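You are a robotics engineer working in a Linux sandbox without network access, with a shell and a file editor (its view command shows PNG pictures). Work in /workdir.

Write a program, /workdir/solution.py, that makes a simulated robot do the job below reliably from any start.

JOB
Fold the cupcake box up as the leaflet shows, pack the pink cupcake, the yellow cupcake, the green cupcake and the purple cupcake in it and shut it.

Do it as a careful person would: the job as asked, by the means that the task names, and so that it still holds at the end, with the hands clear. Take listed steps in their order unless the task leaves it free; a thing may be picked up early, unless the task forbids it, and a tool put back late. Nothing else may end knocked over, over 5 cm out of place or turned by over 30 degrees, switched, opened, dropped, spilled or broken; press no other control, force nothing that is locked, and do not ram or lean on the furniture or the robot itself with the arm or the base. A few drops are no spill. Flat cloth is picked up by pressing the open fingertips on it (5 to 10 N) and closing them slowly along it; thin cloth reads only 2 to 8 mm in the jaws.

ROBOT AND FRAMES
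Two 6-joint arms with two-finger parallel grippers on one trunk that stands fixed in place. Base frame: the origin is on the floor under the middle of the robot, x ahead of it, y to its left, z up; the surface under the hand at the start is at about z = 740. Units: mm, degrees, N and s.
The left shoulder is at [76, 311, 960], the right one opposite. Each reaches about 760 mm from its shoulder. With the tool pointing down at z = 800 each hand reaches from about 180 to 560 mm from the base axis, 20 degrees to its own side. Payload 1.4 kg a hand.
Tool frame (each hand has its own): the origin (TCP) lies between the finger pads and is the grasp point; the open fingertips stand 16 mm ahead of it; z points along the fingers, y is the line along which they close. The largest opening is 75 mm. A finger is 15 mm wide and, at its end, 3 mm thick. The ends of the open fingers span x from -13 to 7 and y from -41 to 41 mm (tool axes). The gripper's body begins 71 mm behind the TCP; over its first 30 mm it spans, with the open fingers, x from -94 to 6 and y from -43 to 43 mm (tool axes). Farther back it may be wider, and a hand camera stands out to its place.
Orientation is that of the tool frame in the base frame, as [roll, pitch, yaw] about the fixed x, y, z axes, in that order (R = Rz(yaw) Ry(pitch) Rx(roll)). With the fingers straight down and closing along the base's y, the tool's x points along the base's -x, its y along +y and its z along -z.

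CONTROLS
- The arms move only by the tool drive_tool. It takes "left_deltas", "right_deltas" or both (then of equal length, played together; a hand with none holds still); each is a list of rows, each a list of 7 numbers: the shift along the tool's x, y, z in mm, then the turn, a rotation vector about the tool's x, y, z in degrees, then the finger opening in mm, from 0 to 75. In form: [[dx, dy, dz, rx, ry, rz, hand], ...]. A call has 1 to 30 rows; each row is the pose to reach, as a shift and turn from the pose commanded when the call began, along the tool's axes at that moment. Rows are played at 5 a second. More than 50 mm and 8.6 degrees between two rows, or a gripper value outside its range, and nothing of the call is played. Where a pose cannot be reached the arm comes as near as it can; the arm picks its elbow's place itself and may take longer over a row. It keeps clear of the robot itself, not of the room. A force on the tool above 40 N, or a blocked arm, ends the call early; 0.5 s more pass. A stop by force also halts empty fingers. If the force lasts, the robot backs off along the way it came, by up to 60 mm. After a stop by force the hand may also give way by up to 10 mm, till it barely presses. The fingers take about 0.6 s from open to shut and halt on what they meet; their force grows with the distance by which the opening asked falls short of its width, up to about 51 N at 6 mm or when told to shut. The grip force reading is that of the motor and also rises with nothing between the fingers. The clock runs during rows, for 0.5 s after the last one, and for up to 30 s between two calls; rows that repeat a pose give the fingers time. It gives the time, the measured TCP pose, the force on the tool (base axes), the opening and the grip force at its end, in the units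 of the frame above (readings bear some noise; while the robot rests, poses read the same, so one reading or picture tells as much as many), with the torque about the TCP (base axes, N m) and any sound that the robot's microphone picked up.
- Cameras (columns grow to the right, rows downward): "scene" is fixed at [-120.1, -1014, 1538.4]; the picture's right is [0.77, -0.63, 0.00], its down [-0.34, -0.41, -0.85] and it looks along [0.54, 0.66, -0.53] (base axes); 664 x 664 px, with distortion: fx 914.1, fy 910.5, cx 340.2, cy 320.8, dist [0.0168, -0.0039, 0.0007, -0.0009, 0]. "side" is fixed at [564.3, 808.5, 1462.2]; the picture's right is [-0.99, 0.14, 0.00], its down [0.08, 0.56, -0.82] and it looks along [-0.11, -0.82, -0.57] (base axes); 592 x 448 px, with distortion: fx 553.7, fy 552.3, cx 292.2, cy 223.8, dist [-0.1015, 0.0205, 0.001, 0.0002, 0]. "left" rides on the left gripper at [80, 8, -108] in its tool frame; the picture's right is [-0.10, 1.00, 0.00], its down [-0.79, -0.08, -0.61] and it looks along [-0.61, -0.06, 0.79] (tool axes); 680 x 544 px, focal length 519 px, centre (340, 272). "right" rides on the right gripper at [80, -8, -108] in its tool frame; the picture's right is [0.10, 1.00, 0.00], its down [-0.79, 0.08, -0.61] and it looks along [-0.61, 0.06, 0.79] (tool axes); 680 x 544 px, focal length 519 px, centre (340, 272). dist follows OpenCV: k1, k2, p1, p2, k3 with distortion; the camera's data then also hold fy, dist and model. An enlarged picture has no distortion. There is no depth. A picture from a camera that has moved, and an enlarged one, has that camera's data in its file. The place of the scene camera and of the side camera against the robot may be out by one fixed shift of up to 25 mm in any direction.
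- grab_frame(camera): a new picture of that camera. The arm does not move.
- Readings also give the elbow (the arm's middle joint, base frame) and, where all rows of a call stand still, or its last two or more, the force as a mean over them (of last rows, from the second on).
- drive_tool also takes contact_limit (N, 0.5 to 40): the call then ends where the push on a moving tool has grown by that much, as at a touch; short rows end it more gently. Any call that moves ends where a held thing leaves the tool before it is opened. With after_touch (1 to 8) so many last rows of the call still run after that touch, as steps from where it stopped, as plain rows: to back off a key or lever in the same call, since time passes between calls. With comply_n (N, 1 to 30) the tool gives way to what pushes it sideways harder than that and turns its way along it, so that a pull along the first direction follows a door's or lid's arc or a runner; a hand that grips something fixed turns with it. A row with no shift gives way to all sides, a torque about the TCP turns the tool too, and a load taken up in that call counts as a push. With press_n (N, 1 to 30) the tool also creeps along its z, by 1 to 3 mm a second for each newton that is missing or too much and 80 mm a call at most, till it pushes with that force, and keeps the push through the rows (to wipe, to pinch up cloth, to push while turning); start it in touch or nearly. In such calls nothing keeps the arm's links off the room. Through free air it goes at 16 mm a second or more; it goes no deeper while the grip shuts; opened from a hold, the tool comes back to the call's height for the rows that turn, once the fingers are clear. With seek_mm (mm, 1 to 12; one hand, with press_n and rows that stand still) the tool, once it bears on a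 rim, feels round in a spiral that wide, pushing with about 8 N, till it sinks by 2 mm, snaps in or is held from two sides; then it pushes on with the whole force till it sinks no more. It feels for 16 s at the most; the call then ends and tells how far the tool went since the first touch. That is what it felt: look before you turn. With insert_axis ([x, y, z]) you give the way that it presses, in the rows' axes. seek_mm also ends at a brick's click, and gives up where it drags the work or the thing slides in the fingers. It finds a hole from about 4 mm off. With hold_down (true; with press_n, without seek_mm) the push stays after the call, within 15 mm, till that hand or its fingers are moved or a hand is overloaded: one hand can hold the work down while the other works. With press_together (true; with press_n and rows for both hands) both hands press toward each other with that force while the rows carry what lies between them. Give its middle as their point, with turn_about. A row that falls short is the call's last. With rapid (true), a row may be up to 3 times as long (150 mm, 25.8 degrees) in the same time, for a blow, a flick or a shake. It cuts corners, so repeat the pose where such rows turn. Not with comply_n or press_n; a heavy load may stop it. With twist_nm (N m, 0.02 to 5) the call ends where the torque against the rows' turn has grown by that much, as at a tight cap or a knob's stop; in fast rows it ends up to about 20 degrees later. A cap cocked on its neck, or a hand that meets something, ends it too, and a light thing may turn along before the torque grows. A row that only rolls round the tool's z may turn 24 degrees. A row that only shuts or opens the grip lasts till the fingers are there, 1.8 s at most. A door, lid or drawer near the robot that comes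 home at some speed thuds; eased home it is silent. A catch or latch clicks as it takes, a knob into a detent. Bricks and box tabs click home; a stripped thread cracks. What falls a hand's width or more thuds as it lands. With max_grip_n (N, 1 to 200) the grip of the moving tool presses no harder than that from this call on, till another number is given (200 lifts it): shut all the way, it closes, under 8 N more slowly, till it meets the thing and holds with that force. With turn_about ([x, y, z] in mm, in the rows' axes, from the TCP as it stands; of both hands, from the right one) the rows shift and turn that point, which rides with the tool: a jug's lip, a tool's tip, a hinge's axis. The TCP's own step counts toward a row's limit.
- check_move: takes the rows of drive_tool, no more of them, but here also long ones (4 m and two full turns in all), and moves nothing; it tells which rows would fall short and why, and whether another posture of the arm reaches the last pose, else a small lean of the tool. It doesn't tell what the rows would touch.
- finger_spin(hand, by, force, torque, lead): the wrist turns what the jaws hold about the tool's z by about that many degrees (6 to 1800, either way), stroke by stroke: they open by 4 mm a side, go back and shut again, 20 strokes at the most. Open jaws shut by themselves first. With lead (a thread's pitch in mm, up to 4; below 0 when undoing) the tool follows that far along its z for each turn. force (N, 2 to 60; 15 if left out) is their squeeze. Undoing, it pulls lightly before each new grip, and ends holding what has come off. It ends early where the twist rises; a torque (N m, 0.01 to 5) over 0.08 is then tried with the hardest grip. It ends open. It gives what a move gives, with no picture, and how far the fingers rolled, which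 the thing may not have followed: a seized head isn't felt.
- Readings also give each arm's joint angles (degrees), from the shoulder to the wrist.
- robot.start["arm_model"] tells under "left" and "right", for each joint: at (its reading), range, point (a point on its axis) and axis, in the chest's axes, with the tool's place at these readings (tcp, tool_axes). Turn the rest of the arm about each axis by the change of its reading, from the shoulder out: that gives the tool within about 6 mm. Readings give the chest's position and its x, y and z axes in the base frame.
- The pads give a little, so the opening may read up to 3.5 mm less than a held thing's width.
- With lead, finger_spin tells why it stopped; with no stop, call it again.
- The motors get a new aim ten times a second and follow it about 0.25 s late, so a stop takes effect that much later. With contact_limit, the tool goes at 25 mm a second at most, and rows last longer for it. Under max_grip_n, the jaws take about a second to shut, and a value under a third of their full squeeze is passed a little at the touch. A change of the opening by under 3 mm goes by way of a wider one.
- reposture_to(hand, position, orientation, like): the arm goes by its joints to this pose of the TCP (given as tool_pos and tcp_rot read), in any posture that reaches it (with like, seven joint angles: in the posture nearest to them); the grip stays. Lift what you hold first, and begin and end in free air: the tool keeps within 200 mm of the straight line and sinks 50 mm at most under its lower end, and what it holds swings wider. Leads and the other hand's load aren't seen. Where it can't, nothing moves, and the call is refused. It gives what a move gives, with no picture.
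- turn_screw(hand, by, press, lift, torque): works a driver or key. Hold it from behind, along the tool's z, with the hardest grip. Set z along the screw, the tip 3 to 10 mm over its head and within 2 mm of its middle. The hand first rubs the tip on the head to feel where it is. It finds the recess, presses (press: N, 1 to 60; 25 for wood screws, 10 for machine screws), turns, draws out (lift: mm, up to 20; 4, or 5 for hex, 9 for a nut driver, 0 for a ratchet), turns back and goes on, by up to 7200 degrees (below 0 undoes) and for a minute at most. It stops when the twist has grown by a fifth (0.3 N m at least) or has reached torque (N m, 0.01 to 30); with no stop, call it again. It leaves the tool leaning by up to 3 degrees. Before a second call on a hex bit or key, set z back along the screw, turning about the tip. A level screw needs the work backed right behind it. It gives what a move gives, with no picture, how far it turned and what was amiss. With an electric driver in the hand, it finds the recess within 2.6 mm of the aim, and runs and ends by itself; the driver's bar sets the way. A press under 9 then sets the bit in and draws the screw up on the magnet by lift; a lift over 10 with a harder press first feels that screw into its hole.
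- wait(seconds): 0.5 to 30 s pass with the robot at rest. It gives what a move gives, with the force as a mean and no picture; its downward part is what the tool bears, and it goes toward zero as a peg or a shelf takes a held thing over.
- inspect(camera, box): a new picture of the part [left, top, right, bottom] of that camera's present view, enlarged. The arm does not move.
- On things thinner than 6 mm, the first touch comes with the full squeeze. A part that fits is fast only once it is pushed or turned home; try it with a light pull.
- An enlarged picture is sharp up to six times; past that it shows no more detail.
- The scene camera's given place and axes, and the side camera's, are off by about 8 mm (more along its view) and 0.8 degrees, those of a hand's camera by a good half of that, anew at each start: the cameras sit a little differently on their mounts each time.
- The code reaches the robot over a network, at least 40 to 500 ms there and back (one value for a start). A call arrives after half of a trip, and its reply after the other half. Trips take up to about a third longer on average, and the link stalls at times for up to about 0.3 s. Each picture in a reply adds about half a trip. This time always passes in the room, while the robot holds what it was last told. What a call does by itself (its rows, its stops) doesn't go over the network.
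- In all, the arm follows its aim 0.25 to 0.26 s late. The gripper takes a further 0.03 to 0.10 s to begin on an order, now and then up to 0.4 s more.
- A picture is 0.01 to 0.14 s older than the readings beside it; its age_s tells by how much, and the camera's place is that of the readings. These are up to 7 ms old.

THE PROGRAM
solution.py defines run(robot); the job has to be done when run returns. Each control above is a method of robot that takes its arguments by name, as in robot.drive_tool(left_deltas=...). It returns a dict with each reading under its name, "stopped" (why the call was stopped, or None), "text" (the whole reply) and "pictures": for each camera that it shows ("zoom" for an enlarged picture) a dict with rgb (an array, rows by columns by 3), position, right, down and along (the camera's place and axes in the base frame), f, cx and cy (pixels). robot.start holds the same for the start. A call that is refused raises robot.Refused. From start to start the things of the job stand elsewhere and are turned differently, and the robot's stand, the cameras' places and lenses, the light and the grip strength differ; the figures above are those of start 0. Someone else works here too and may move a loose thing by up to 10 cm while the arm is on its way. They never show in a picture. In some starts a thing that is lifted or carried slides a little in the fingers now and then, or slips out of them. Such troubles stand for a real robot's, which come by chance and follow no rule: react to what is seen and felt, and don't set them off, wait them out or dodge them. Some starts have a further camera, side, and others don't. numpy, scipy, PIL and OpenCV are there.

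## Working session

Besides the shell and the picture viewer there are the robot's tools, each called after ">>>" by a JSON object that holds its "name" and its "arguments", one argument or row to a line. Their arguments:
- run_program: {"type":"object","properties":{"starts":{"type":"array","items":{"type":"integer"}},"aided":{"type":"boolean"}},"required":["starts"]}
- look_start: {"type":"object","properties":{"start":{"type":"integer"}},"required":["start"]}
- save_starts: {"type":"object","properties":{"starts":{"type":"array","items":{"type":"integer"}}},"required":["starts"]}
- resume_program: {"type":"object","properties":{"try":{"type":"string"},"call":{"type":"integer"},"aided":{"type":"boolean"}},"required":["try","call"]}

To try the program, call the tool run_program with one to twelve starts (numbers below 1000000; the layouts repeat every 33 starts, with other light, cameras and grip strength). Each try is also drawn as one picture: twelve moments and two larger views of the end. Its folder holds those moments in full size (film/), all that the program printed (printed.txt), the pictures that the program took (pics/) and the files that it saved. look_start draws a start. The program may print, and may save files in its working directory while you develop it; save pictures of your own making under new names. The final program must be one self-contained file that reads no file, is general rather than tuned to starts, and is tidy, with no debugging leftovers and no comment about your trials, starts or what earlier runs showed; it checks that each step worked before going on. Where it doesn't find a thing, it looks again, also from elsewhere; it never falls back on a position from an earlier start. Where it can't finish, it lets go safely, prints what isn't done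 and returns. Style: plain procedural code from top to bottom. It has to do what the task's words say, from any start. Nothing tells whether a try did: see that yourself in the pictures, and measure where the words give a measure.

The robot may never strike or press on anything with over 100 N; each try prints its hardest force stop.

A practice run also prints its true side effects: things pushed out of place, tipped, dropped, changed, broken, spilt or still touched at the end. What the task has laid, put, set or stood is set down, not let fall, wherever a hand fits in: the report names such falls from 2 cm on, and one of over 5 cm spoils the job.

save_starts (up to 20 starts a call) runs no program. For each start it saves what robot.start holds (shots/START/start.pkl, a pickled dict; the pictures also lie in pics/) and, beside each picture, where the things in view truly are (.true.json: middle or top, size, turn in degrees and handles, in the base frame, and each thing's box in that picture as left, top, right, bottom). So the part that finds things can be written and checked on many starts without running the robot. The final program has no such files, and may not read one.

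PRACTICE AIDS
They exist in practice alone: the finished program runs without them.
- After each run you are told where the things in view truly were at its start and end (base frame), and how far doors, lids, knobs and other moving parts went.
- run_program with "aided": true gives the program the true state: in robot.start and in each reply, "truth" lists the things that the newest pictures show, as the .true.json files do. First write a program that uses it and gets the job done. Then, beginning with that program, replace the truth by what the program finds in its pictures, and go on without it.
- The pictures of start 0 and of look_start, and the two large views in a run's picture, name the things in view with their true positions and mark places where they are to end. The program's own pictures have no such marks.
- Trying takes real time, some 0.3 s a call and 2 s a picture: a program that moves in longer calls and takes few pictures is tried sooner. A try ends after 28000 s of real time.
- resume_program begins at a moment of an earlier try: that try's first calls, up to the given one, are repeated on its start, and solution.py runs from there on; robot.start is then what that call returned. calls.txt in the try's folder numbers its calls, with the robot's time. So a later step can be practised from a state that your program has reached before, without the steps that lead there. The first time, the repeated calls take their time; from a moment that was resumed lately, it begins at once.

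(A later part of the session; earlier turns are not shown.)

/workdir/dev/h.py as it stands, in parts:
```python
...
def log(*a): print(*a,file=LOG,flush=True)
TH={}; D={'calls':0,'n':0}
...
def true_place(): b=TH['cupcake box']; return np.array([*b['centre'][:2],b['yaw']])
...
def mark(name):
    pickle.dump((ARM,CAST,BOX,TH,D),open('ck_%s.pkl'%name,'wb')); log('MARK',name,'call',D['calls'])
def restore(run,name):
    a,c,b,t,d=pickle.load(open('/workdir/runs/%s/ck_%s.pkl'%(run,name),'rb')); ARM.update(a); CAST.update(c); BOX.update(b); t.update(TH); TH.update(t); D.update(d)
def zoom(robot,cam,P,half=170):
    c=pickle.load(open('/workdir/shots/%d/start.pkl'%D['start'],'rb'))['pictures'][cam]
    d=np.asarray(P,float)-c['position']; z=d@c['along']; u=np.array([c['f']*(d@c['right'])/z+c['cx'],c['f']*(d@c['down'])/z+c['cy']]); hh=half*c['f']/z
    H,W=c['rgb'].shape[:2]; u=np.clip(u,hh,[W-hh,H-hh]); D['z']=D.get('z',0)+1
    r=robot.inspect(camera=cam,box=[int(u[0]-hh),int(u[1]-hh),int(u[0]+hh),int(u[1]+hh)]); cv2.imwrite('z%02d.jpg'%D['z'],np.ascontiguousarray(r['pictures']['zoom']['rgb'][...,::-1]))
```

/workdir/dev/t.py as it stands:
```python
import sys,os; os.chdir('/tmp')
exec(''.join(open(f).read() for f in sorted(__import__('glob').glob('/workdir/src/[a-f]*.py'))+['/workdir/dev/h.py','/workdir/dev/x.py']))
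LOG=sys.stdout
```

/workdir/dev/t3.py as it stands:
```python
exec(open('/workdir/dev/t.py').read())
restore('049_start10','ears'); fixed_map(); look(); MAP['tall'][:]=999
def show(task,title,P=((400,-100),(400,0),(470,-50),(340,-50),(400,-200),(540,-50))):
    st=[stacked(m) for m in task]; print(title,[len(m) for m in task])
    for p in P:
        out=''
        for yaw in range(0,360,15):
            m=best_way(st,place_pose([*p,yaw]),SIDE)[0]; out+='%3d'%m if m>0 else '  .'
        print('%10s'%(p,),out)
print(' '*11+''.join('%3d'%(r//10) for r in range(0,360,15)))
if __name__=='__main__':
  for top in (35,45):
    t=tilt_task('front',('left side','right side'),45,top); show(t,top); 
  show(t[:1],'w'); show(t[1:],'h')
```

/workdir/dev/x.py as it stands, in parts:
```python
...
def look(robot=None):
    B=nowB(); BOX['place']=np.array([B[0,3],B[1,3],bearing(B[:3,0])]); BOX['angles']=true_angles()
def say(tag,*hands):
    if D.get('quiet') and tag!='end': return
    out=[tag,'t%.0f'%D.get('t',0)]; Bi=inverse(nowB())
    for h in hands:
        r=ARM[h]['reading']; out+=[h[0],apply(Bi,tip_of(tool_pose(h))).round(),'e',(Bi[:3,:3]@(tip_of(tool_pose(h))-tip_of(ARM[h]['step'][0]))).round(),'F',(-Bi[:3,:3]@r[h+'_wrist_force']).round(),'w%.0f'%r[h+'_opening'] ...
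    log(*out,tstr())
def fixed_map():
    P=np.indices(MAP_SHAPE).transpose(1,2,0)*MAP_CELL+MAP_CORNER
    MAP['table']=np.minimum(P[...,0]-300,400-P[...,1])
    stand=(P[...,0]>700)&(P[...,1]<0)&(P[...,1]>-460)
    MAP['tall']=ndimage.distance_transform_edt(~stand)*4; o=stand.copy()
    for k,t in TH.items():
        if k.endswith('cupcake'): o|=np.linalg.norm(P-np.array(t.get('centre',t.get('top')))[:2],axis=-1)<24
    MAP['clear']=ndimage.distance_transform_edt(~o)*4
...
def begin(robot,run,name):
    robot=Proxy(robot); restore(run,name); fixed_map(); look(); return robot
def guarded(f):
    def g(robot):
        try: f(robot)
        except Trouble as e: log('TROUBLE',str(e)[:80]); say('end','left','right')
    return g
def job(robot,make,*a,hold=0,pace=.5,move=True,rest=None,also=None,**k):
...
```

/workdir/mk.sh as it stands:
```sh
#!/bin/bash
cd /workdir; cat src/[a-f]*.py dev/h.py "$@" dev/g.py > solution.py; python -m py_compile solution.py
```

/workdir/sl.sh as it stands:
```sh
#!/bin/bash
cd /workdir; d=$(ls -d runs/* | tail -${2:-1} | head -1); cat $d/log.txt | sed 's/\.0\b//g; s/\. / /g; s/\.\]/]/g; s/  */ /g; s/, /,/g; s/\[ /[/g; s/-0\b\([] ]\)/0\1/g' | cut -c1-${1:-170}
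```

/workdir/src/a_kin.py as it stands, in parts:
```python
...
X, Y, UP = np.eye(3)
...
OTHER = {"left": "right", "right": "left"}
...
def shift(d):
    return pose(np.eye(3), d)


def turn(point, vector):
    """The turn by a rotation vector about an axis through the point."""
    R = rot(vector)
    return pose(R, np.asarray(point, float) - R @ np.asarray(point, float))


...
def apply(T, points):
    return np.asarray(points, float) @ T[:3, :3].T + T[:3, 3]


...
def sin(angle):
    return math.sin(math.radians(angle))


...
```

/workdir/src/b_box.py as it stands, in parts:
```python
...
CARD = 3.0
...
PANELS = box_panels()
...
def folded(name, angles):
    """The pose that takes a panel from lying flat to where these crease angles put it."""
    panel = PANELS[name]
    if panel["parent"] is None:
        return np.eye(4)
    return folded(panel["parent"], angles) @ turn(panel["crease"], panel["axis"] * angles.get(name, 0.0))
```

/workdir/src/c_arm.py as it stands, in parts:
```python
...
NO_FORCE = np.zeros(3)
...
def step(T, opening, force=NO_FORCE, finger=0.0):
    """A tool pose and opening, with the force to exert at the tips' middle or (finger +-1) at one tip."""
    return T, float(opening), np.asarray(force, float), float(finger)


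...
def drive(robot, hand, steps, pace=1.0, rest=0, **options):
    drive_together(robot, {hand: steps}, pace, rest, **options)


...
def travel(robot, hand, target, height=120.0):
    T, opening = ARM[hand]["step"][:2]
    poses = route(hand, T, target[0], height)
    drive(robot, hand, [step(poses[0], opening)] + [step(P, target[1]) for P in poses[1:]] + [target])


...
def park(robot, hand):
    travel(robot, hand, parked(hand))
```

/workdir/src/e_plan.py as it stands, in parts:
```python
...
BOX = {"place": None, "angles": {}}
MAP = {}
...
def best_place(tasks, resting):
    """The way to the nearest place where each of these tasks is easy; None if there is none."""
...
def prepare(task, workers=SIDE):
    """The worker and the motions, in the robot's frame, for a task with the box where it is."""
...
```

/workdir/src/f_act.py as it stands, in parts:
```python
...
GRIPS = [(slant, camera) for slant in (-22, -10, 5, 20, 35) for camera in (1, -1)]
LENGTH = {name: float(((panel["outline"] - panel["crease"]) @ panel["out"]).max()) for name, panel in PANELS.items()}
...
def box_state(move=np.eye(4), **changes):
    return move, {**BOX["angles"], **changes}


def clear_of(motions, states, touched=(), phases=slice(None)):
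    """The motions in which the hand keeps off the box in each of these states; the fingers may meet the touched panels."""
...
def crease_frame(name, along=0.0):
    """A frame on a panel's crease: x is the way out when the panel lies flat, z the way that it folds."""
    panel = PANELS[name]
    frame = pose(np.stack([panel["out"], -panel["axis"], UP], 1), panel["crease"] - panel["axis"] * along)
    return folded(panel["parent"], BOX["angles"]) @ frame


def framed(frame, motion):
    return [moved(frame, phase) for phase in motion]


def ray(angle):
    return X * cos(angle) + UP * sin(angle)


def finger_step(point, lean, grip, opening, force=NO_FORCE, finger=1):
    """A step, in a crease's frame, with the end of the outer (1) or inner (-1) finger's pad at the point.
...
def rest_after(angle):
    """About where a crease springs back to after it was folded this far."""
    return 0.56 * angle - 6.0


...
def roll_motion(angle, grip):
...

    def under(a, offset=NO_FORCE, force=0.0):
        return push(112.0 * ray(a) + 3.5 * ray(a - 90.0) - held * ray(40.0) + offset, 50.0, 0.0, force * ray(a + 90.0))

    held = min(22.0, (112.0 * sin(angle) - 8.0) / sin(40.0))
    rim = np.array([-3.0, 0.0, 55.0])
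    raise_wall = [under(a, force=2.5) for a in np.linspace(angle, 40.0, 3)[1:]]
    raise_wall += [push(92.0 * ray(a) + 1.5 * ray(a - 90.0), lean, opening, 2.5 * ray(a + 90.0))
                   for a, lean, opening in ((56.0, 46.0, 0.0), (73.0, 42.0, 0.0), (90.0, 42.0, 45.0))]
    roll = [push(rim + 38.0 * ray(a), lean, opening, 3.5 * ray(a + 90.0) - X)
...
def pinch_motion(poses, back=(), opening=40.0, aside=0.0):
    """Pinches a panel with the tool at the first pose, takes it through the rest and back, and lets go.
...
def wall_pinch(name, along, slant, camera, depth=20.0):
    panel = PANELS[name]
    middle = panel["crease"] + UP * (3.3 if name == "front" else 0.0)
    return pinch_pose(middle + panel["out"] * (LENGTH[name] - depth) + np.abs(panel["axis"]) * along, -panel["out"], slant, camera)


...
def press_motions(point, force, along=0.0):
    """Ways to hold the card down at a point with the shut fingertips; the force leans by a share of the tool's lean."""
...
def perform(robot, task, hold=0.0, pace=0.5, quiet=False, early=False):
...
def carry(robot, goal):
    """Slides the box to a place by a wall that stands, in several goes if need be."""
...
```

```bash
cd /workdir; cat > dev/lid.py <<'EOF'
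def hold_base(states, ys=(-30, -10, 10, 30)):
    return clear_of([motion for x in (-30, 0, 30) for y in ys for motion in press_motions([x, y, CARD], -UP * 14.0, 0.35)], states)


def raise_task(top):
    """Breaks the back wall's crease: one hand holds the tray down, the other lifts the lid by a wing."""
    back, motions = PANELS["back"], []
    for wing in ("left wing", "right wing"):
        ahead = -np.cross(UP, -PANELS[wing]["out"])[1]
        for camera in (1, -1):
            for first, last in ((35.0, 35.0), (25.0, 35.0), (35.0, 50.0), (25.0, 50.0), (10.0, 50.0))[:2 if camera == ahead else 5]:
                def at(angle, slant):
                    return folded(wing, {**BOX["angles"], "back": angle}) @ wall_pinch(wing, 15.0, slant * camera * ahead, camera)
                poses = [at(*pair) for pair in zip(np.linspace(BOX["angles"]["back"], top, 8), np.linspace(first, last, 8))]
                motions.append(pinch_motion(poses, [at(a, last) for a in np.linspace(top, rest_after(top) + 4.0, 4)[1:]], 30.0))
    return [motions, hold_base([box_state(back=a) for a in (0.0, top)])]


def lid_step(back, lid, radius, lean, grip, force=NO_FORCE, gap=0.0):
    point = LENGTH["back"] * ray(back) + radius * ray(back + lid) + (1.5 + gap) * ray(back + lid - 90.0)
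    return finger_step(point + 3.0 * ray(-lean), lean, grip, 0.0, force, -1)


def bend_task(top):
    b, l = BOX["angles"]["back"], BOX["angles"]["lid"]
    motions = []
    for grip in GRIPS[:8]:
        def push(back, lid, lean, force=0.0, gap=0.0):
            return lid_step(back, lid, 130.0, lean, grip, force * ray(back + lid + 100.0), gap)
        near = push(b, l, 50.0, gap=22.0)
        motions.append(framed(crease_frame("back"), [
            [step(shift(X * 25.0 + UP * 40.0 + ray(40.0) * 40.0) @ near[0], 0.0), step(shift(ray(40.0) * 40.0) @ near[0], 0.0)], [near, push(b, l, 50.0, gap=6.0)], [],
            [push(a, l, 50.0, 0.8) for a in np.linspace(b, 88.0, 5)[1:]] + [push(90.0, 14.0, 45.0, 2.3), push(86.0, (14.0 + top) / 2, 42.0, 1.5), push(82.0, top, 40.0, 1.0)],
            [push(70.0, 30.0, 45.0), push(50.0, 18.0, 50.0), push(40.0, 14.0, 50.0, gap=15.0)]]))
    return [motions, hold_base([box_state(back=82.0, lid=top)], (-30, -15, 0))]
EOF
cat > dev/t6.py <<'EOF'
__name__='x'; exec(open('/workdir/dev/t3.py').read()); exec(open('/workdir/dev/lid.py').read())
TH.clear(); restore('063_start10','righ'); look(); fixed_map(); print(BOX['place'],BOX['angles']); MAP['tall'][:]=999
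P=((400,-250),(400,-100),(400,0),(480,-200),(480,-100),(480,0))
show(raise_task(75),'raise',P)
BOX['angles']['back']=32
t=bend_task(40); show(t,'bend',P); show(t[:1],'w',P); show(t[1:],'h',P)
EOF
time python dev/t6.py
```

```text
             0  1  3  4  6  7  9 10 12 13 15 16 18 19 21 22 24 25 27 28 30 31 33 34
[ 364.  -276.5 -151. ] {'rim': 87.8, 'inner': 91.5, 'front': 89.5, 'right front ear': 89.6, 'left front ear': 89.6, 'right side': 91.3, 'left side': 91.4, 'left back ear': 91.7, 'right back ear': 90.0, 'back': -0.1, 'left wing': 88.8, 'flap': 96.9, 'lid': 0.0, 'right wing': 92.0}
raise [14, 169]
(400, -250)   .  .  .  .  .  .  .  .  .  .  .  .  .  .  .  .  .  .  .  .  .  .  .  .
(400, -100)   .  .  .  .  .  .  .  .  .  .  .  .  .  .  .  .  .  .  .  .  .  .  .  .
  (400, 0)   .  .  .  .  .  .  .  .  .  .  .  .  .  .  .  .  .  .  .  .  .  .  .  .
(480, -200)   .  .  .  .  .  .  .  .  .  .  .  .  .  .  .  .  .  .  .  .  .  .  .  .
(480, -100)   .  .  .  .  .  .  .  .  .  .  .  .  .  .  .  .  .  .  .  .  .  .  .  .
  (480, 0)   .  .  .  .  .  .  .  .  .  .  .  .  .  .  .  .  .  .  .  .  .  .  .  .
bend [8, 15]
(400, -250)  15  4  .  .  .  .  .  .  .  .  .  .  .  .  .  .  .  .  .  .  .  .  . 10
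(400, -100)  15 12  .  .  .  .  .  .  .  .  .  5 13  .  .  .  .  .  .  .  .  .  . 15
  (400, 0)  15 12  .  .  .  .  .  .  .  .  . 11 14 12  .  .  .  .  .  .  .  .  . 14
(480, -200)  13  5  6  .  .  .  .  .  .  .  4  .  .  .  .  .  .  .  .  .  .  .  .  .
(480, -100)  14  8  5  .  .  .  .  .  .  .  2  8  9  .  .  .  .  .  .  .  .  .  .  8
  (480, 0)  13  8  5  .  .  .  .  .  .  .  4  8 12  .  .  .  .  .  .  .  .  .  .  .
w [8]
(400, -250)  15  4  .  .  .  .  .  .  .  .  .  .  .  .  .  .  .  .  .  .  .  .  . 10
(400, -100)  15 15  .  .  .  .  .  .  .  .  .  5 15  .  .  .  .  .  .  .  .  .  . 15
  (400, 0)  15 15  .  .  .  .  .  .  .  .  . 15 15 12  .  .  .  .  .  .  .  .  . 14
(480, -200)  13 15  9  .  .  .  .  .  .  .  4 15  .  .  .  .  .  .  .  .  .  .  .  .
(480, -100)  15 15 15  .  .  .  .  .  .  . 15 15 10  .  .  .  .  .  .  .  .  .  .  8
  (480, 0)  15 15 15  .  .  .  .  .  .  . 15 15 15  .  .  .  .  .  .  .  .  .  .  .
h [15]
(400, -250)  15 15 15 15 15 15 15 15 15 15 15 15 15 15 15 15 15 15 15 15 15 15 15 15
(400, -100)  15 15 15 15 15 15 15 11  6 15 15 15 15 15 15 15 15 15 15 15 15 15 15 15
  (400, 0)  15 15 15 15 15 14  6 15 15 15 15 15 15 15 15 15 15 15 15 15 15 15 15 15
(480, -200)  15 15 15 15 13  5  .  .  .  7 15 15 15 15 15 15 15 15 15 15 15 15 15 15
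(480, -100)  15 15 15 15  9  .  .  .  .  .  2 14 15 15 15 15 15 15 15 15 15 15 15 15
  (480, 0)  15 15 15  8  .  .  .  .  . 10 15 15 15 15 15 15 15 15 15 15 15 15 15 15
real	0m21.326s
user	0m20.939s
sys	0m0.409s
```

```bash
cd /workdir; python - <<'EOF'
s=open('dev/lid.py').read()
s=s.replace("""def bend_task(top):
    b, l = BOX["angles"]["back"], BOX["angles"]["lid"]
""","""def bend_task(top):
    b, l = BOX["angles"]["back"], BOX["angles"]["lid"]
    end = LENGTH["back"] * ray(b) + (LENGTH["lid"] + 1.5) * ray(b + l) + 1.5 * ray(b + l - 90.0)
    held = min(22.0, (end[2] - 8.0) / sin(40.0))
""")
i=s.index("        near = push(b, l, 50.0, gap=22.0)"); j=s.index("            [push(70.0, 30.0")
s=s[:i]+'''        def under(a, offset=NO_FORCE, force=0.0):
            point = apply(turn(NO_FORCE, -Y * (a - b)), end) + 4.0 * ray(-50.0) - held * ray(40.0) + offset
            return finger_step(point + 3.0 * ray(-50.0), 50.0, grip, 0.0, force * ray(a + 90.0), -1)
        motions.append(framed(crease_frame("back"), [
            [under(b, X * 25.0 + ray(40.0) * 40.0 + UP * 30.0)], [under(b, X * 25.0), under(b, -X * 2.0)], [],
            [under(a, force=0.8) for a in np.linspace(b, max(b, 40.0), 3)[1:]] + [push(a, 0.0, 50.0, 0.8) for a in (55.0, 72.0, 88.0)]
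            + [push(90.0, 14.0, 45.0, 2.3), push(86.0, (14.0 + top) / 2, 42.0, 1.5), push(82.0, top, 40.0, 1.0)],
'''+s[j:]
s=s.replace("[at(a, last) for a in np.linspace(top, rest_after(top) + 4.0, 4)[1:]]","[at(a, last) for a in np.linspace(top, rest_after(top), 4)[1:]]")
open('dev/lid.py','w').write(s)
EOF
cat > dev/t6.py <<'EOF'
__name__='x'; exec(open('/workdir/dev/t3.py').read()); exec(open('/workdir/dev/lid.py').read())
TH.clear(); restore('063_start10','righ'); look(); fixed_map(); MAP['tall'][:]=999
P=((400,-250),(400,-100),(400,0),(480,-200),(480,-100),(480,0))
show(raise_task(48),'raise',P)
show(raise_task(58),'raise',P)
BOX['angles']['back']=12
t=bend_task(40); show(t,'bend',P)
EOF
time python dev/t6.py
```

```text
             0  1  3  4  6  7  9 10 12 13 15 16 18 19 21 22 24 25 27 28 30 31 33 34
raise [14, 354]
(400, -250)   6  3  .  .  .  .  .  .  .  . 10 12  .  .  .  .  .  .  .  .  .  .  .  1
(400, -100)  15 15 11  .  .  .  .  .  .  . 10 13 14 12  .  .  .  .  .  .  .  . 15 15
  (400, 0)  15 15 15  .  .  .  .  .  .  . 12 15 15 13  5  .  .  .  .  .  .  . 12 15
(480, -200)   1  2  .  .  .  .  .  .  .  .  6  9  .  .  .  .  .  .  .  .  .  .  .  .
(480, -100)  15 15 11 10  .  .  .  .  .  9 10 11 10  0  .  .  .  .  .  .  .  .  . 15
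  (480, 0)  14 15 12 10  .  .  .  .  .  9 12 12 13 10  .  .  .  .  .  .  .  .  . 10
raise [14, 306]
(400, -250)   .  .  .  .  .  .  .  .  .  1  5  5  .  .  .  .  .  .  .  .  .  .  .  .
(400, -100)   3  3  1  .  .  .  .  .  .  3  4  4  8  0  .  .  .  .  .  .  .  .  7  7
  (400, 0)   5  3  5  .  .  .  .  .  .  3  4  5  2  3  3  .  .  .  .  .  .  .  7  7
(480, -200)   .  .  .  .  .  .  .  .  .  .  3  3  .  .  .  .  .  .  .  .  .  .  .  .
(480, -100)   3  .  .  .  .  .  .  .  2  3  4  2  3  0  .  .  .  .  .  .  .  .  .  4
  (480, 0)   4  2  2  1  1  .  .  .  3  0  1  2  3  3  .  .  .  .  .  .  .  .  .  3
bend [8, 15]
(400, -250)  15  2  .  .  .  .  .  .  .  .  .  .  .  .  .  .  .  .  .  .  .  .  . 10
(400, -100)  15 12  .  .  .  .  .  .  .  .  .  5 13  .  .  .  .  .  .  .  .  .  . 15
  (400, 0)  15 12  .  .  .  .  .  .  .  .  . 11 14 14  .  .  .  .  .  .  .  .  . 15
(480, -200)  13  5  3  .  .  .  .  .  .  .  2  .  .  .  .  .  .  .  .  .  .  .  .  .
(480, -100)  14  8  3  .  .  .  .  .  .  .  2  8  9  .  .  .  .  .  .  .  .  .  .  8
  (480, 0)  13  8  3  .  .  .  .  .  .  .  3  8 12  .  .  .  .  .  .  .  .  .  .  .
real	1m50.226s
user	1m49.796s
sys	0m0.608s
```

```bash
cd /workdir; cat >> dev/lid.py <<'EOF'


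def shut_task():
    b, l = BOX["angles"]["back"], BOX["angles"]["lid"]
    motions = []
    for grip in GRIPS[:8]:
        def push(back, lid, lean, force=0.0, gap=0.0, forward=0.0):
            return lid_step(back, lid, 75.0, lean, grip, force * ray(back + lid + 90.0) - X * forward, gap)
        near = push(b, l, 50.0, gap=20.0)
        motions.append(framed(crease_frame("back"), [
            [step(shift(X * 25.0 + ray(40.0) * 90.0) @ near[0], 0.0), step(shift(ray(40.0) * 40.0) @ near[0], 0.0)], [near, push(b, l, 50.0, gap=6.0)], [],
            [push((b + 90.0) / 2, l + 5.0, 50.0, 0.7), push(90.0, l + 12.0, 45.0, 1.0, forward=0.7)]
            + [push(90.0, a, 40.0 - (a - 38.0) / 2, 1.3, forward=1.0) for a in (38.0, 46.0, 54.0, 62.0, 70.0, 75.0, 80.0)],
            [push(90.0, 86.0, 15.0, 3.0), push(90.0, 90.0, 15.0, 8.0), push(90.0, 90.0, 15.0, 8.0), push(90.0, 90.0, 15.0), push(90.0, 90.0, 15.0, gap=60.0)]]))
    horn = [m for m in press_motions([0.0, -76.0, 58.0], -UP * 8.0) if m[1][0][0][1, 2] > 0.55 and abs(m[1][0][0][0, 0]) > 0.9]
    return [motions, horn]
EOF
cat > dev/e17.py <<'EOF'
def run(robot):
    robot=begin(robot,'063_start10','righ'); D['start']=10; D['every']=2
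    b=ahead(lambda n,a: bend_task(a),'back',12,40)
    job(robot,raise_task,50,hold=2,also=b)
    job(robot,bend_task,40,hold=2,pace=.4); mark('bend')
    D['every']=1
    look(); t=shut_task(); log([len(x) for x in t]); p=best_place([t],np.array([[-60,0,0],[60,0,0]])); log(p)
    for g in p: carry(robot,g)
    perform(robot,shut_task(),0,.25,early=True); robot.wait(seconds=5); say('end'); mark('shut')
    zoom(robot,'scene',[*true_place()[:2],790],150)
run=guarded(run)
EOF
./mk.sh dev/x.py dev/lid.py dev/e17.py
```

```text
(no output)
```

>>> {"name": "resume_program", "arguments": {
  "try": "063_start10",
  "call": 407,
  "aided": true
}}

```text
start 10: the program ran to its end; ended at 1342 s after 60 calls; force stops 0; side effects: cake box lid is still touched; picture: runs/064_start10/film.png
truly, at the start (base frame, mm): cupcake box middle [413.0, -6.0, 741.0], turned 173.0 degrees; pink cupcake middle [633.0, 80.0, 761.0], turned -125.0 degrees; cupcake box inside top [413.0, -8.0, 743.0], turned 173.0 degrees; yellow cupcake middle [400.0, 282.0, 761.0], turned 117.0 degrees; green cupcake middle [640.0, 235.0, 761.0], turned -166.0 degrees; purple cupcake middle [444.0, 352.0, 761.0], turned 5.0 degrees; cupcake box right back ear middle [297.0, -99.0, 741.0], turned to 0.0 degrees (shut 90.0, open 0.0); cupcake box right side middle [311.0, 7.0, 741.0], turned to -0.0 degrees (shut 90.0, open 0.0); cupcake box back wall middle [399.0, -113.0, 741.0], turned to -0.0 degrees (shut 90.0, open 0.0); cupcake box right lid wing middle [293.0, -207.0, 741.0], turned to 0.0 degrees (shut 90.0, open 0.0); cupcake box right front ear middle [325.0, 114.0, 741.0], turned to -0.0 degrees (shut 90.0, open 0.0); cupcake box lid middle [385.0, -215.0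, 741.0], turned to -0.0 degrees (shut 90.0, open 0.0); cupcake box front wall middle [427.0, 101.0, 741.0], turned to -0.0 degrees (shut 90.0, open 0.0); cupcake box inner wall middle [435.0, 160.0, 741.0], turned to -0.0 degrees (shut 90.0, open 0.0); cupcake box wall top middle [431.0, 131.0, 741.0], turned to -0.0 degrees (shut 90.0, open 0.0); cupcake box left back ear middle [501.0, -126.0, 741.0], turned to 0.0 degrees (shut 90.0, open 0.0)
truly, at the end (base frame, mm): cupcake box middle [425.0, 120.0, 741.0], turned 175.0 degrees; pink cupcake middle [635.0, 79.0, 761.0], turned -126.0 degrees; cupcake box inside top [425.0, 118.0, 743.0], turned 175.0 degrees; yellow cupcake middle [400.0, 283.0, 761.0], turned 118.0 degrees; green cupcake middle [640.0, 235.0, 761.0], turned -166.0 degrees; purple cupcake middle [444.0, 352.0, 761.0], turned 5.0 degrees; cupcake box lid middle [423.0, 90.0, 843.0], turned to 58.7 degrees (shut 90.0, open 0.0); cupcake box lid flap middle [429.0, 160.0, 873.0], turned to 96.9 degrees (shut 90.0, open 0.0); cupcake box wall top middle [432.0, 198.0, 795.0], turned to 87.7 degrees (shut 90.0, open 0.0); cupcake box right lid wing middle [353.0, 111.0, 829.0], turned to 91.8 degrees (shut 90.0, open 0.0); cupcake box left lid wing middle [496.0, 99.0, 829.0], turned to 88.5 degrees (shut 90.0, open 0.0); cupcake box inner wall middle [431.0, 194.0, 769.0], turned to 91.6 degrees (shut 90.0, open 0.0); cupcake box front wall middle [432.0, 201.0, 768.0], turned to 89.5 degrees (shut 90.0, open 0.0); cupcake box back wall middle [418.0, 34.0, 768.0], turned to 81.8 degrees (shut 90.0, open 0.0); cupcake box right front ear middle [385.0, 202.0, 767.0], turned to 89.6 degrees (shut 90.0, open 0.0); cupcake box right back ear middle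 [372.0, 46.0, 767.0], turned to 90.0 degrees (shut 90.0, open 0.0)
truly, parts that move: cupcake box right back ear turns from 90 (shut) to 0 (open) degrees: 0 at the start, 0 to 90.5 on the way, 90 at the end; cupcake box right side turns from 90 (shut) to 0 (open) degrees: -0 at the start, -0 to 91.5 on the way, 91.2 at the end; cupcake box back wall turns from 90 (shut) to 0 (open) degrees: -0 at the start, -1.6 to 90.5 on the way, 81.8 at the end; cupcake box right lid wing turns from 90 (shut) to 0 (open) degrees: 0 at the start, -0.1 to 154.3 on the way, 91.8 at the end; cupcake box right front ear turns from 90 (shut) to 0 (open) degrees: -0 at the start, -0 to 89.8 on the way, 89.6 at the end; cupcake box lid turns from 90 (shut) to 0 (open) degrees: -0 at the start, -2 to 72.8 on the way, 58.7 at the end; cupcake box front wall turns from 90 (shut) to 0 (open) degrees: -0 at the start, -0 to 90.2 on the way, 89.5 at the end; cupcake box inner wall turns from 90 (shut) to 0 (open) degrees: -0 at the start, -0 to 91.7 on the way, 91.6 at the end
```

```bash
cd /workdir; ./sl.sh 200
```

```text
== raise_task (50,) [14,351]
 place [364 -277 -151] -> [[364,-277,-151],[400,-120,-180]] 6.6s
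 way right [12] margin 16
 carried 1 [400 -120 180]
 way right [6,269] margin 13
hold t1220 l [32 -31 5] e [2 -1 -1] F [-2 0 -13] w0 box(408,-131,741,179 t0) 
near t1227 r [-74 243 35] e [-1 1 8] F [-2 1 -2] w30 P=101 
take t1229 r [-73 242 34] e [0 0 7] F [0 -1 -2] w2 P=97 
work t1230 r [-73 233 61] e [0 3 -5] F [2 -2 0] w2 L=5 
work t1232 r [-73 217 90] e [-1 7 -11] F [1 -2 1] w2 L=7 lw=88 
work t1233 r [-73 192 119] e [0 10 -10] F [1 -2 3] w2 L=4 
work t1234 r [-73 176 133] e [0 11 -8] F [0 -2 2] w2 box(408,-131,742,179 t0) L=-2 
left t1240 r [-73 231 128] e [0 -1 -6] F [0 1 1] w30 box(408,-131,741,179 t0) 
free t1243 
== bend_task (40,) [8,11]
 place [400 -120 180] -> [[400,-120,180],[400,120,180]] 1.7s
 way left [14] margin 16
 carried 1 [404 109 179]
 way right [7,4] margin 12
hold t1273 l [-36 -12 12] e [-13 2 7] F [-3 1 -16] w0 box(422,99,761,177 t15) B=14 lbe=92 ls=89 
near t1280 r [0 273 33] e [-3 0 2] F [1 0 0] w0 box(423,99,761,177 t15) 
work t1282 r [-2 235 112] e [-2 0 0] F [1 -1 1] w0 box(423,99,761,176 t15) L=4 
work t1284 r [1 146 171] e [-2 2 -3] F [0 -2 1] w0 L=10 
work t1286 r [6 56 180] e [0 -1 0] F [-1 -2 -1] w0 L=17 
work t1287 r [10 27 166] e [3 0 1] F [-2 -4 -2] w0 box(423,100,761,176 t15) L=36 
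left t1292 r [-1 219 131] e [-2 1 1] F [0 1 0] w0 L=16 
free t1295 box(424,100,741,176 t0) 
MARK bend call 445
[8,4]
[]
 way right [7,2] margin 6
hold t1310 l [-1 -79 56] e [-1 -3 -5] F [0 0 -6] w0 B=40 
near t1316 r [0 213 32] e [0 0 0] F [0 -1 -1] w0 
near t1317 r [1 206 41] e [1 1 -3] F [0 1 1] w0 
work t1320 r [1 141 111] e [1 -1 -3] F [2 0 1] w0 B=55 
work t1322 r [0 53 121] e [0 0 -1] F [-2 -2 -1] w0 box(424,100,742,176 t1) L=26 B=90 lfe=90 
work t1324 r [1 40 114] e [1 0 0] F [-2 -2 -1] w0 box(424,100,743,176 t1) L=38 
work t1325 r [1 32 107] e [1 0 -1] F [-2 -2 0] w0 L=46 
work t1326 r [1 26 100] e [1 1 0] F [-1 -2 0] w0 box(424,100,742,176 t1) L=54 
work t1328 r [1 21 92] e [1 1 0] F [1 0 -1] w0 box(424,100,742,176 t0) L=63 lfe=90 
work t1329 r [1 16 83] e [1 1 1] F [-2 -4 -1] w0 L=70 
work t1330 r [1 14 80] e [1 1 4] F [-1 -3 -2] w0 box(424,100,741,176 t0) L=73 
work t1331 r [1 14 80] e [1 2 9] F [-2 -6 -4] w0 
free t1333 box(425,103,741,176 t0) 
left t1336 r [-1 30 113] e [0 0 -5] F [-2 -1 1] w0 box(425,120,741,175 t0) L=59 B=82 
end t1342 
MARK shut call 466
```

View /workdir/runs/064_start10/film.png

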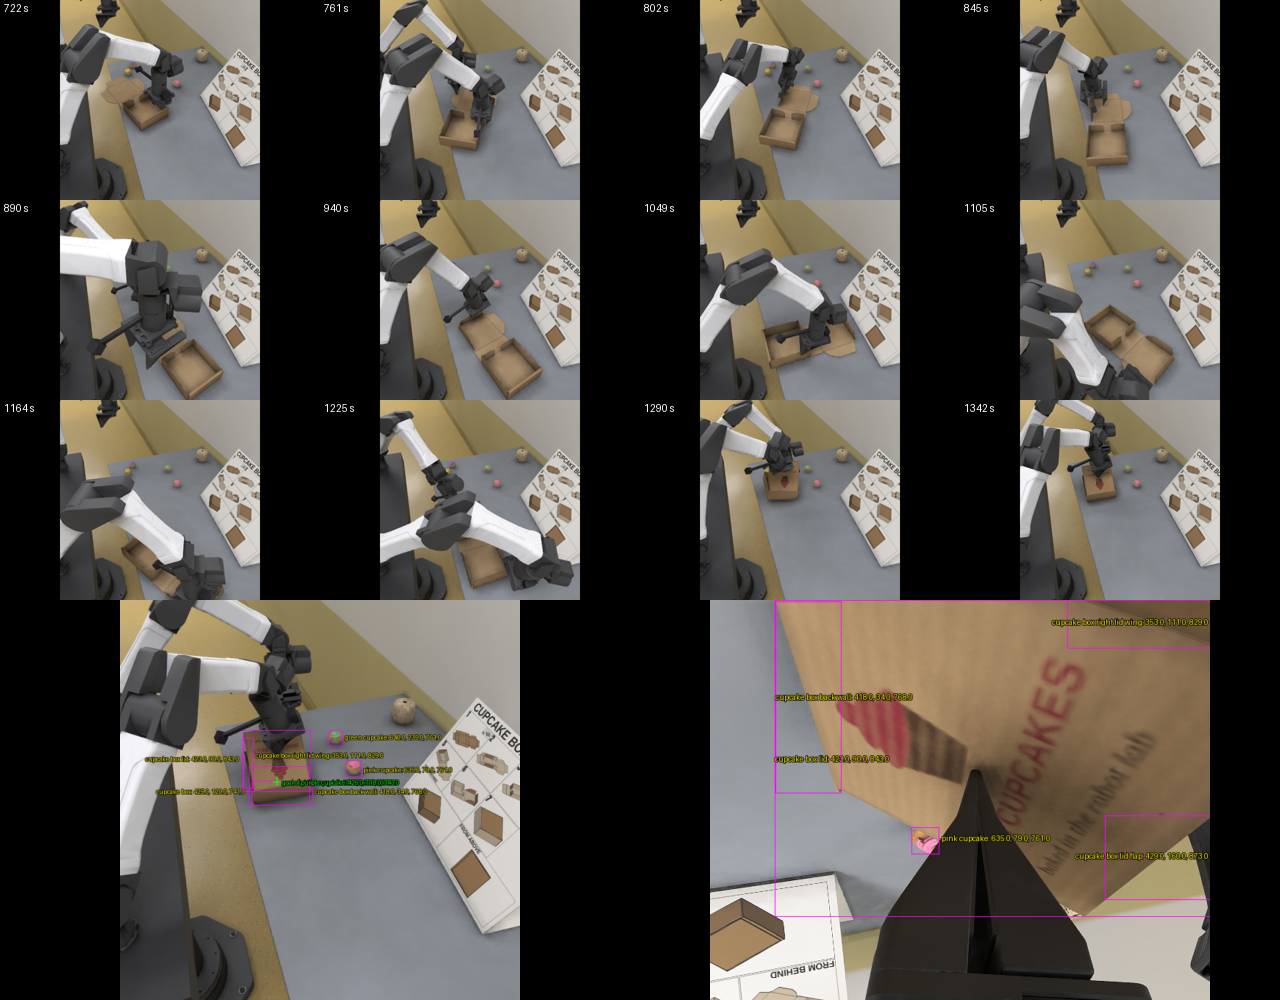

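```bash
cd /workdir; python - <<'EOF'
s=open('dev/lid.py').read()
i=s.index("def shut_task")
s=s[:i]+'''def shut_task():
    b, l = BOX["angles"]["back"], BOX["angles"]["lid"]
    motions, tucks = [], []
    for grip in GRIPS[:8]:
        def push(back, lid, lean, force=0.0, gap=0.0, forward=0.0):
            return lid_step(back, lid, 75.0, lean, grip, force * ray(back + lid + 90.0) - X * forward, gap)

        def front(out, height):
            return finger_step(np.array([out + 3.0, 0.0, height]), 40.0, grip, 0.0, finger=-1)

        near = push(b, l, 50.0, gap=20.0)
        motions.append(framed(crease_frame("back"), [
            [step(shift(X * 25.0 + ray(40.0) * 90.0) @ near[0], 0.0), step(shift(ray(40.0) * 40.0) @ near[0], 0.0)], [near, push(b, l, 50.0, gap=6.0)],
            [push((b + 90.0) / 2, l + 5.0, 50.0, 0.7), push(90.0, l + 12.0, 45.0, 1.0, forward=0.7)]
            + [push(90.0, a, 40.0 - (a - 38.0) / 2, 1.3, forward=0.5) for a in (38.0, 54.0, 68.0)],
            [push(90.0, 80.0, 18.0, 2.0)],
            [push(90.0, 86.0, 15.0, 3.0), push(90.0, 90.0, 15.0, 8.0), push(90.0, 90.0, 15.0, 8.0), push(90.0, 90.0, 15.0), push(90.0, 90.0, 15.0, gap=60.0)]]))
        tucks.append(framed(crease_frame("front"), [[front(40.0, 100.0), front(15.0, 42.0)], [front(1.5, 42.0)], [front(25.0, 72.0), front(45.0, 110.0)],
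                                                    [front(8.0, 50.0), front(8.0, 68.0), front(-15.0, 68.0)]]))
    return [motions, tucks]


def shut(robot):
    hand, (above, near, take, work, leave), (a, press, away, tuck) = prepare(shut_task())
    helper = OTHER[hand]
    travel(robot, helper, a[0]); drive(robot, helper, a[1:] + press, 0.3); say("hold", helper)
    travel(robot, hand, above[0]); drive(robot, hand, above[1:], 0.6); drive(robot, hand, near, 0.2)
    for s in take: drive(robot, hand, [s], 0.25); say("take", hand)
    for s in tuck: drive(robot, helper, [s], 0.2); say("tuck", helper)
    drive(robot, hand, work, 0.2); say("work", hand, helper)
    drive(robot, helper, away, 0.3); say("away", hand)
    for s in leave: drive(robot, hand, [s], 0.2, rest=3); say("leave", hand)
'''
open('dev/lid.py','w').write(s)
EOF
cat > dev/e17.py <<'EOF'
def run(robot):
    robot=begin(robot,'064_start10','bend'); D['start']=10
    park(robot,'left'); park(robot,'right'); look(); say('s')
    shut(robot); park(robot,'left'); park(robot,'right'); say('end'); robot.wait(seconds=20); robot.grab_frame(camera='scene'); say('end'); mark('shut')
    zoom(robot,'scene',[*true_place()[:2],790],150)
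run=guarded(run)
EOF
./mk.sh dev/x.py dev/lid.py dev/e17.py
```

```text
(no output)
```

>>> {"name": "resume_program", "arguments": {
  "try": "064_start10",
  "call": 445,
  "aided": true
}}

```text
start 10: the program ran to its end; ended at 1369 s after 27 calls; force stops 0; side effects: none; picture: runs/065_start10/film.png
truly, at the start (base frame, mm): cupcake box middle [413.0, -6.0, 741.0], turned 173.0 degrees; pink cupcake middle [633.0, 80.0, 761.0], turned -125.0 degrees; cupcake box inside top [413.0, -8.0, 743.0], turned 173.0 degrees; yellow cupcake middle [400.0, 282.0, 761.0], turned 117.0 degrees; green cupcake middle [640.0, 235.0, 761.0], turned -166.0 degrees; purple cupcake middle [444.0, 352.0, 761.0], turned 5.0 degrees; cupcake box right back ear middle [297.0, -99.0, 741.0], turned to 0.0 degrees (shut 90.0, open 0.0); cupcake box right side middle [311.0, 7.0, 741.0], turned to -0.0 degrees (shut 90.0, open 0.0); cupcake box back wall middle [399.0, -113.0, 741.0], turned to -0.0 degrees (shut 90.0, open 0.0); cupcake box right lid wing middle [293.0, -207.0, 741.0], turned to 0.0 degrees (shut 90.0, open 0.0); cupcake box right front ear middle [325.0, 114.0, 741.0], turned to -0.0 degrees (shut 90.0, open 0.0); cupcake box lid middle [385.0, -215.0, 741.0], turned to -0.0 degrees (shut 90.0, open 0.0); cupcake box front wall middle [427.0, 101.0, 741.0], turned to -0.0 degrees (shut 90.0, open 0.0); cupcake box inner wall middle [435.0, 160.0, 741.0], turned to -0.0 degrees (shut 90.0, open 0.0); cupcake box wall top middle [431.0, 131.0, 741.0], turned to -0.0 degrees (shut 90.0, open 0.0); cupcake box left back ear middle [501.0, -126.0, 741.0], turned to 0.0 degrees (shut 90.0, open 0.0)
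truly, at the end (base frame, mm): cupcake box middle [430.0, 117.0, 741.0], turned 177.0 degrees; pink cupcake middle [635.0, 79.0, 761.0], turned -126.0 degrees; cupcake box inside top [430.0, 115.0, 743.0], turned 177.0 degrees; yellow cupcake middle [400.0, 283.0, 761.0], turned 118.0 degrees; green cupcake middle [640.0, 235.0, 761.0], turned -166.0 degrees; purple cupcake middle [444.0, 352.0, 761.0], turned 5.0 degrees; cupcake box wall top middle [434.0, 196.0, 795.0], turned to 87.6 degrees (shut 90.0, open 0.0); cupcake box front wall middle [435.0, 199.0, 768.0], turned to 89.5 degrees (shut 90.0, open 0.0); cupcake box lid flap middle [427.0, 72.0, 919.0], turned to 96.9 degrees (shut 90.0, open 0.0); cupcake box right side middle [354.0, 121.0, 768.0], turned to 91.2 degrees (shut 90.0, open 0.0); cupcake box right lid wing middle [355.0, 52.0, 853.0], turned to 91.8 degrees (shut 90.0, open 0.0); cupcake box lid middle [425.0, 28.0, 856.0], turned to 56.2 degrees (shut 90.0, open 0.0); cupcake box left side middle [507.0, 113.0, 768.0], turned to 89.6 degrees (shut 90.0, open 0.0); cupcake box left lid wing middle [499.0, 44.0, 853.0], turned to 88.5 degrees (shut 90.0, open 0.0)
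truly, parts that move: cupcake box right back ear turns from 90 (shut) to 0 (open) degrees: 0 at the start, 0 to 90.1 on the way, 89.8 at the end; cupcake box right side turns from 90 (shut) to 0 (open) degrees: -0 at the start, -0 to 91.3 on the way, 91.2 at the end; cupcake box back wall turns from 90 (shut) to 0 (open) degrees: -0 at the start, -0.1 to 90.5 on the way, 82 at the end; cupcake box right lid wing turns from 90 (shut) to 0 (open) degrees: 0 at the start, 0 to 92 on the way, 91.8 at the end; cupcake box right front ear turns from 90 (shut) to 0 (open) degrees: -0 at the start, -0 to -0 on the way, -0 at the end; cupcake box lid turns from 90 (shut) to 0 (open) degrees: -0 at the start, -2.2 to 92.2 on the way, 56.2 at the end; cupcake box front wall turns from 90 (shut) to 0 (open) degrees: -0 at the start, -0 to 89.5 on the way, 89.5 at the end; cupcake box inner wall turns from 90 (shut) to 0 (open) degrees: -0 at the start, -0 to 91.6 on the way, 91.6 at the end
```

```bash
cd /workdir; ./sl.sh 200
```

```text
s t1302 B=40 
 way right [5,6] margin 5
hold t1307 l [0 -88 47] e [0 -1 1] F [-1 0 0] w0 
take t1315 r [-1 115 119] e [0 0 -3] F [-1 -1 0] w0 box(424,101,741,176 t0) L=18 B=66 
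take t1318 r [0 49 122] e [0 -2 1] F [-1 -2 -1] w0 box(424,99,744,176 t2) L=27 B=90 
take t1319 r [0 40 114] e [0 0 1] F [0 -1 -1] w0 box(424,100,743,176 t1) L=38 
take t1320 r [1 29 98] e [0 3 -1] F [0 -4 -1] w0 box(425,101,741,176 t0) L=54 
take t1322 r [1 20 83] e [0 3 -1] F [-1 -2 0] w0 L=69 
tuck t1323 l [3 -93 49] e [2 0 -4] F [0 1 0] w0 
tuck t1324 l [3 -93 69] e [2 0 -2] F [-1 0 0] w0 
tuck t1325 l [0 -72 70] e [0 -3 -1] F [-2 -1 0] w0 box(425,102,741,176 t0) P=104 
work t1327 r [1 17 73] e [0 3 5] F [1 1 -2] w0 l [1 -70 70] e [0 -2 -1] F [0 1 1] w0 box(425,103,741,176 t0) P=110 L=77 
away t1330 r [1 17 73] e [0 3 4] F [0 0 -2] w0 P=98 
leave t1331 r [1 16 58] e [1 3 -3] F [-1 -1 -1] w0 L=90 
leave t1334 r [1 16 54] e [0 5 -2] F [-1 0 -8] w0 box(425,102,741,176 t0) L=92 
leave t1335 r [1 16 54] e [0 5 -2] F [-1 -2 -7] w0 
leave t1337 r [1 14 56] e [-1 1 0] F [1 1 0] w0 box(426,104,741,176 t0) 
leave t1340 r [0 25 114] e [-2 0 -2] F [0 -1 0] w0 box(427,115,741,176 t0) L=59 lbe=89 B=82 rbe=90 
end t1348 box(430,117,741,177 t0) L=56 
end t1368 
MARK shut call 471
```

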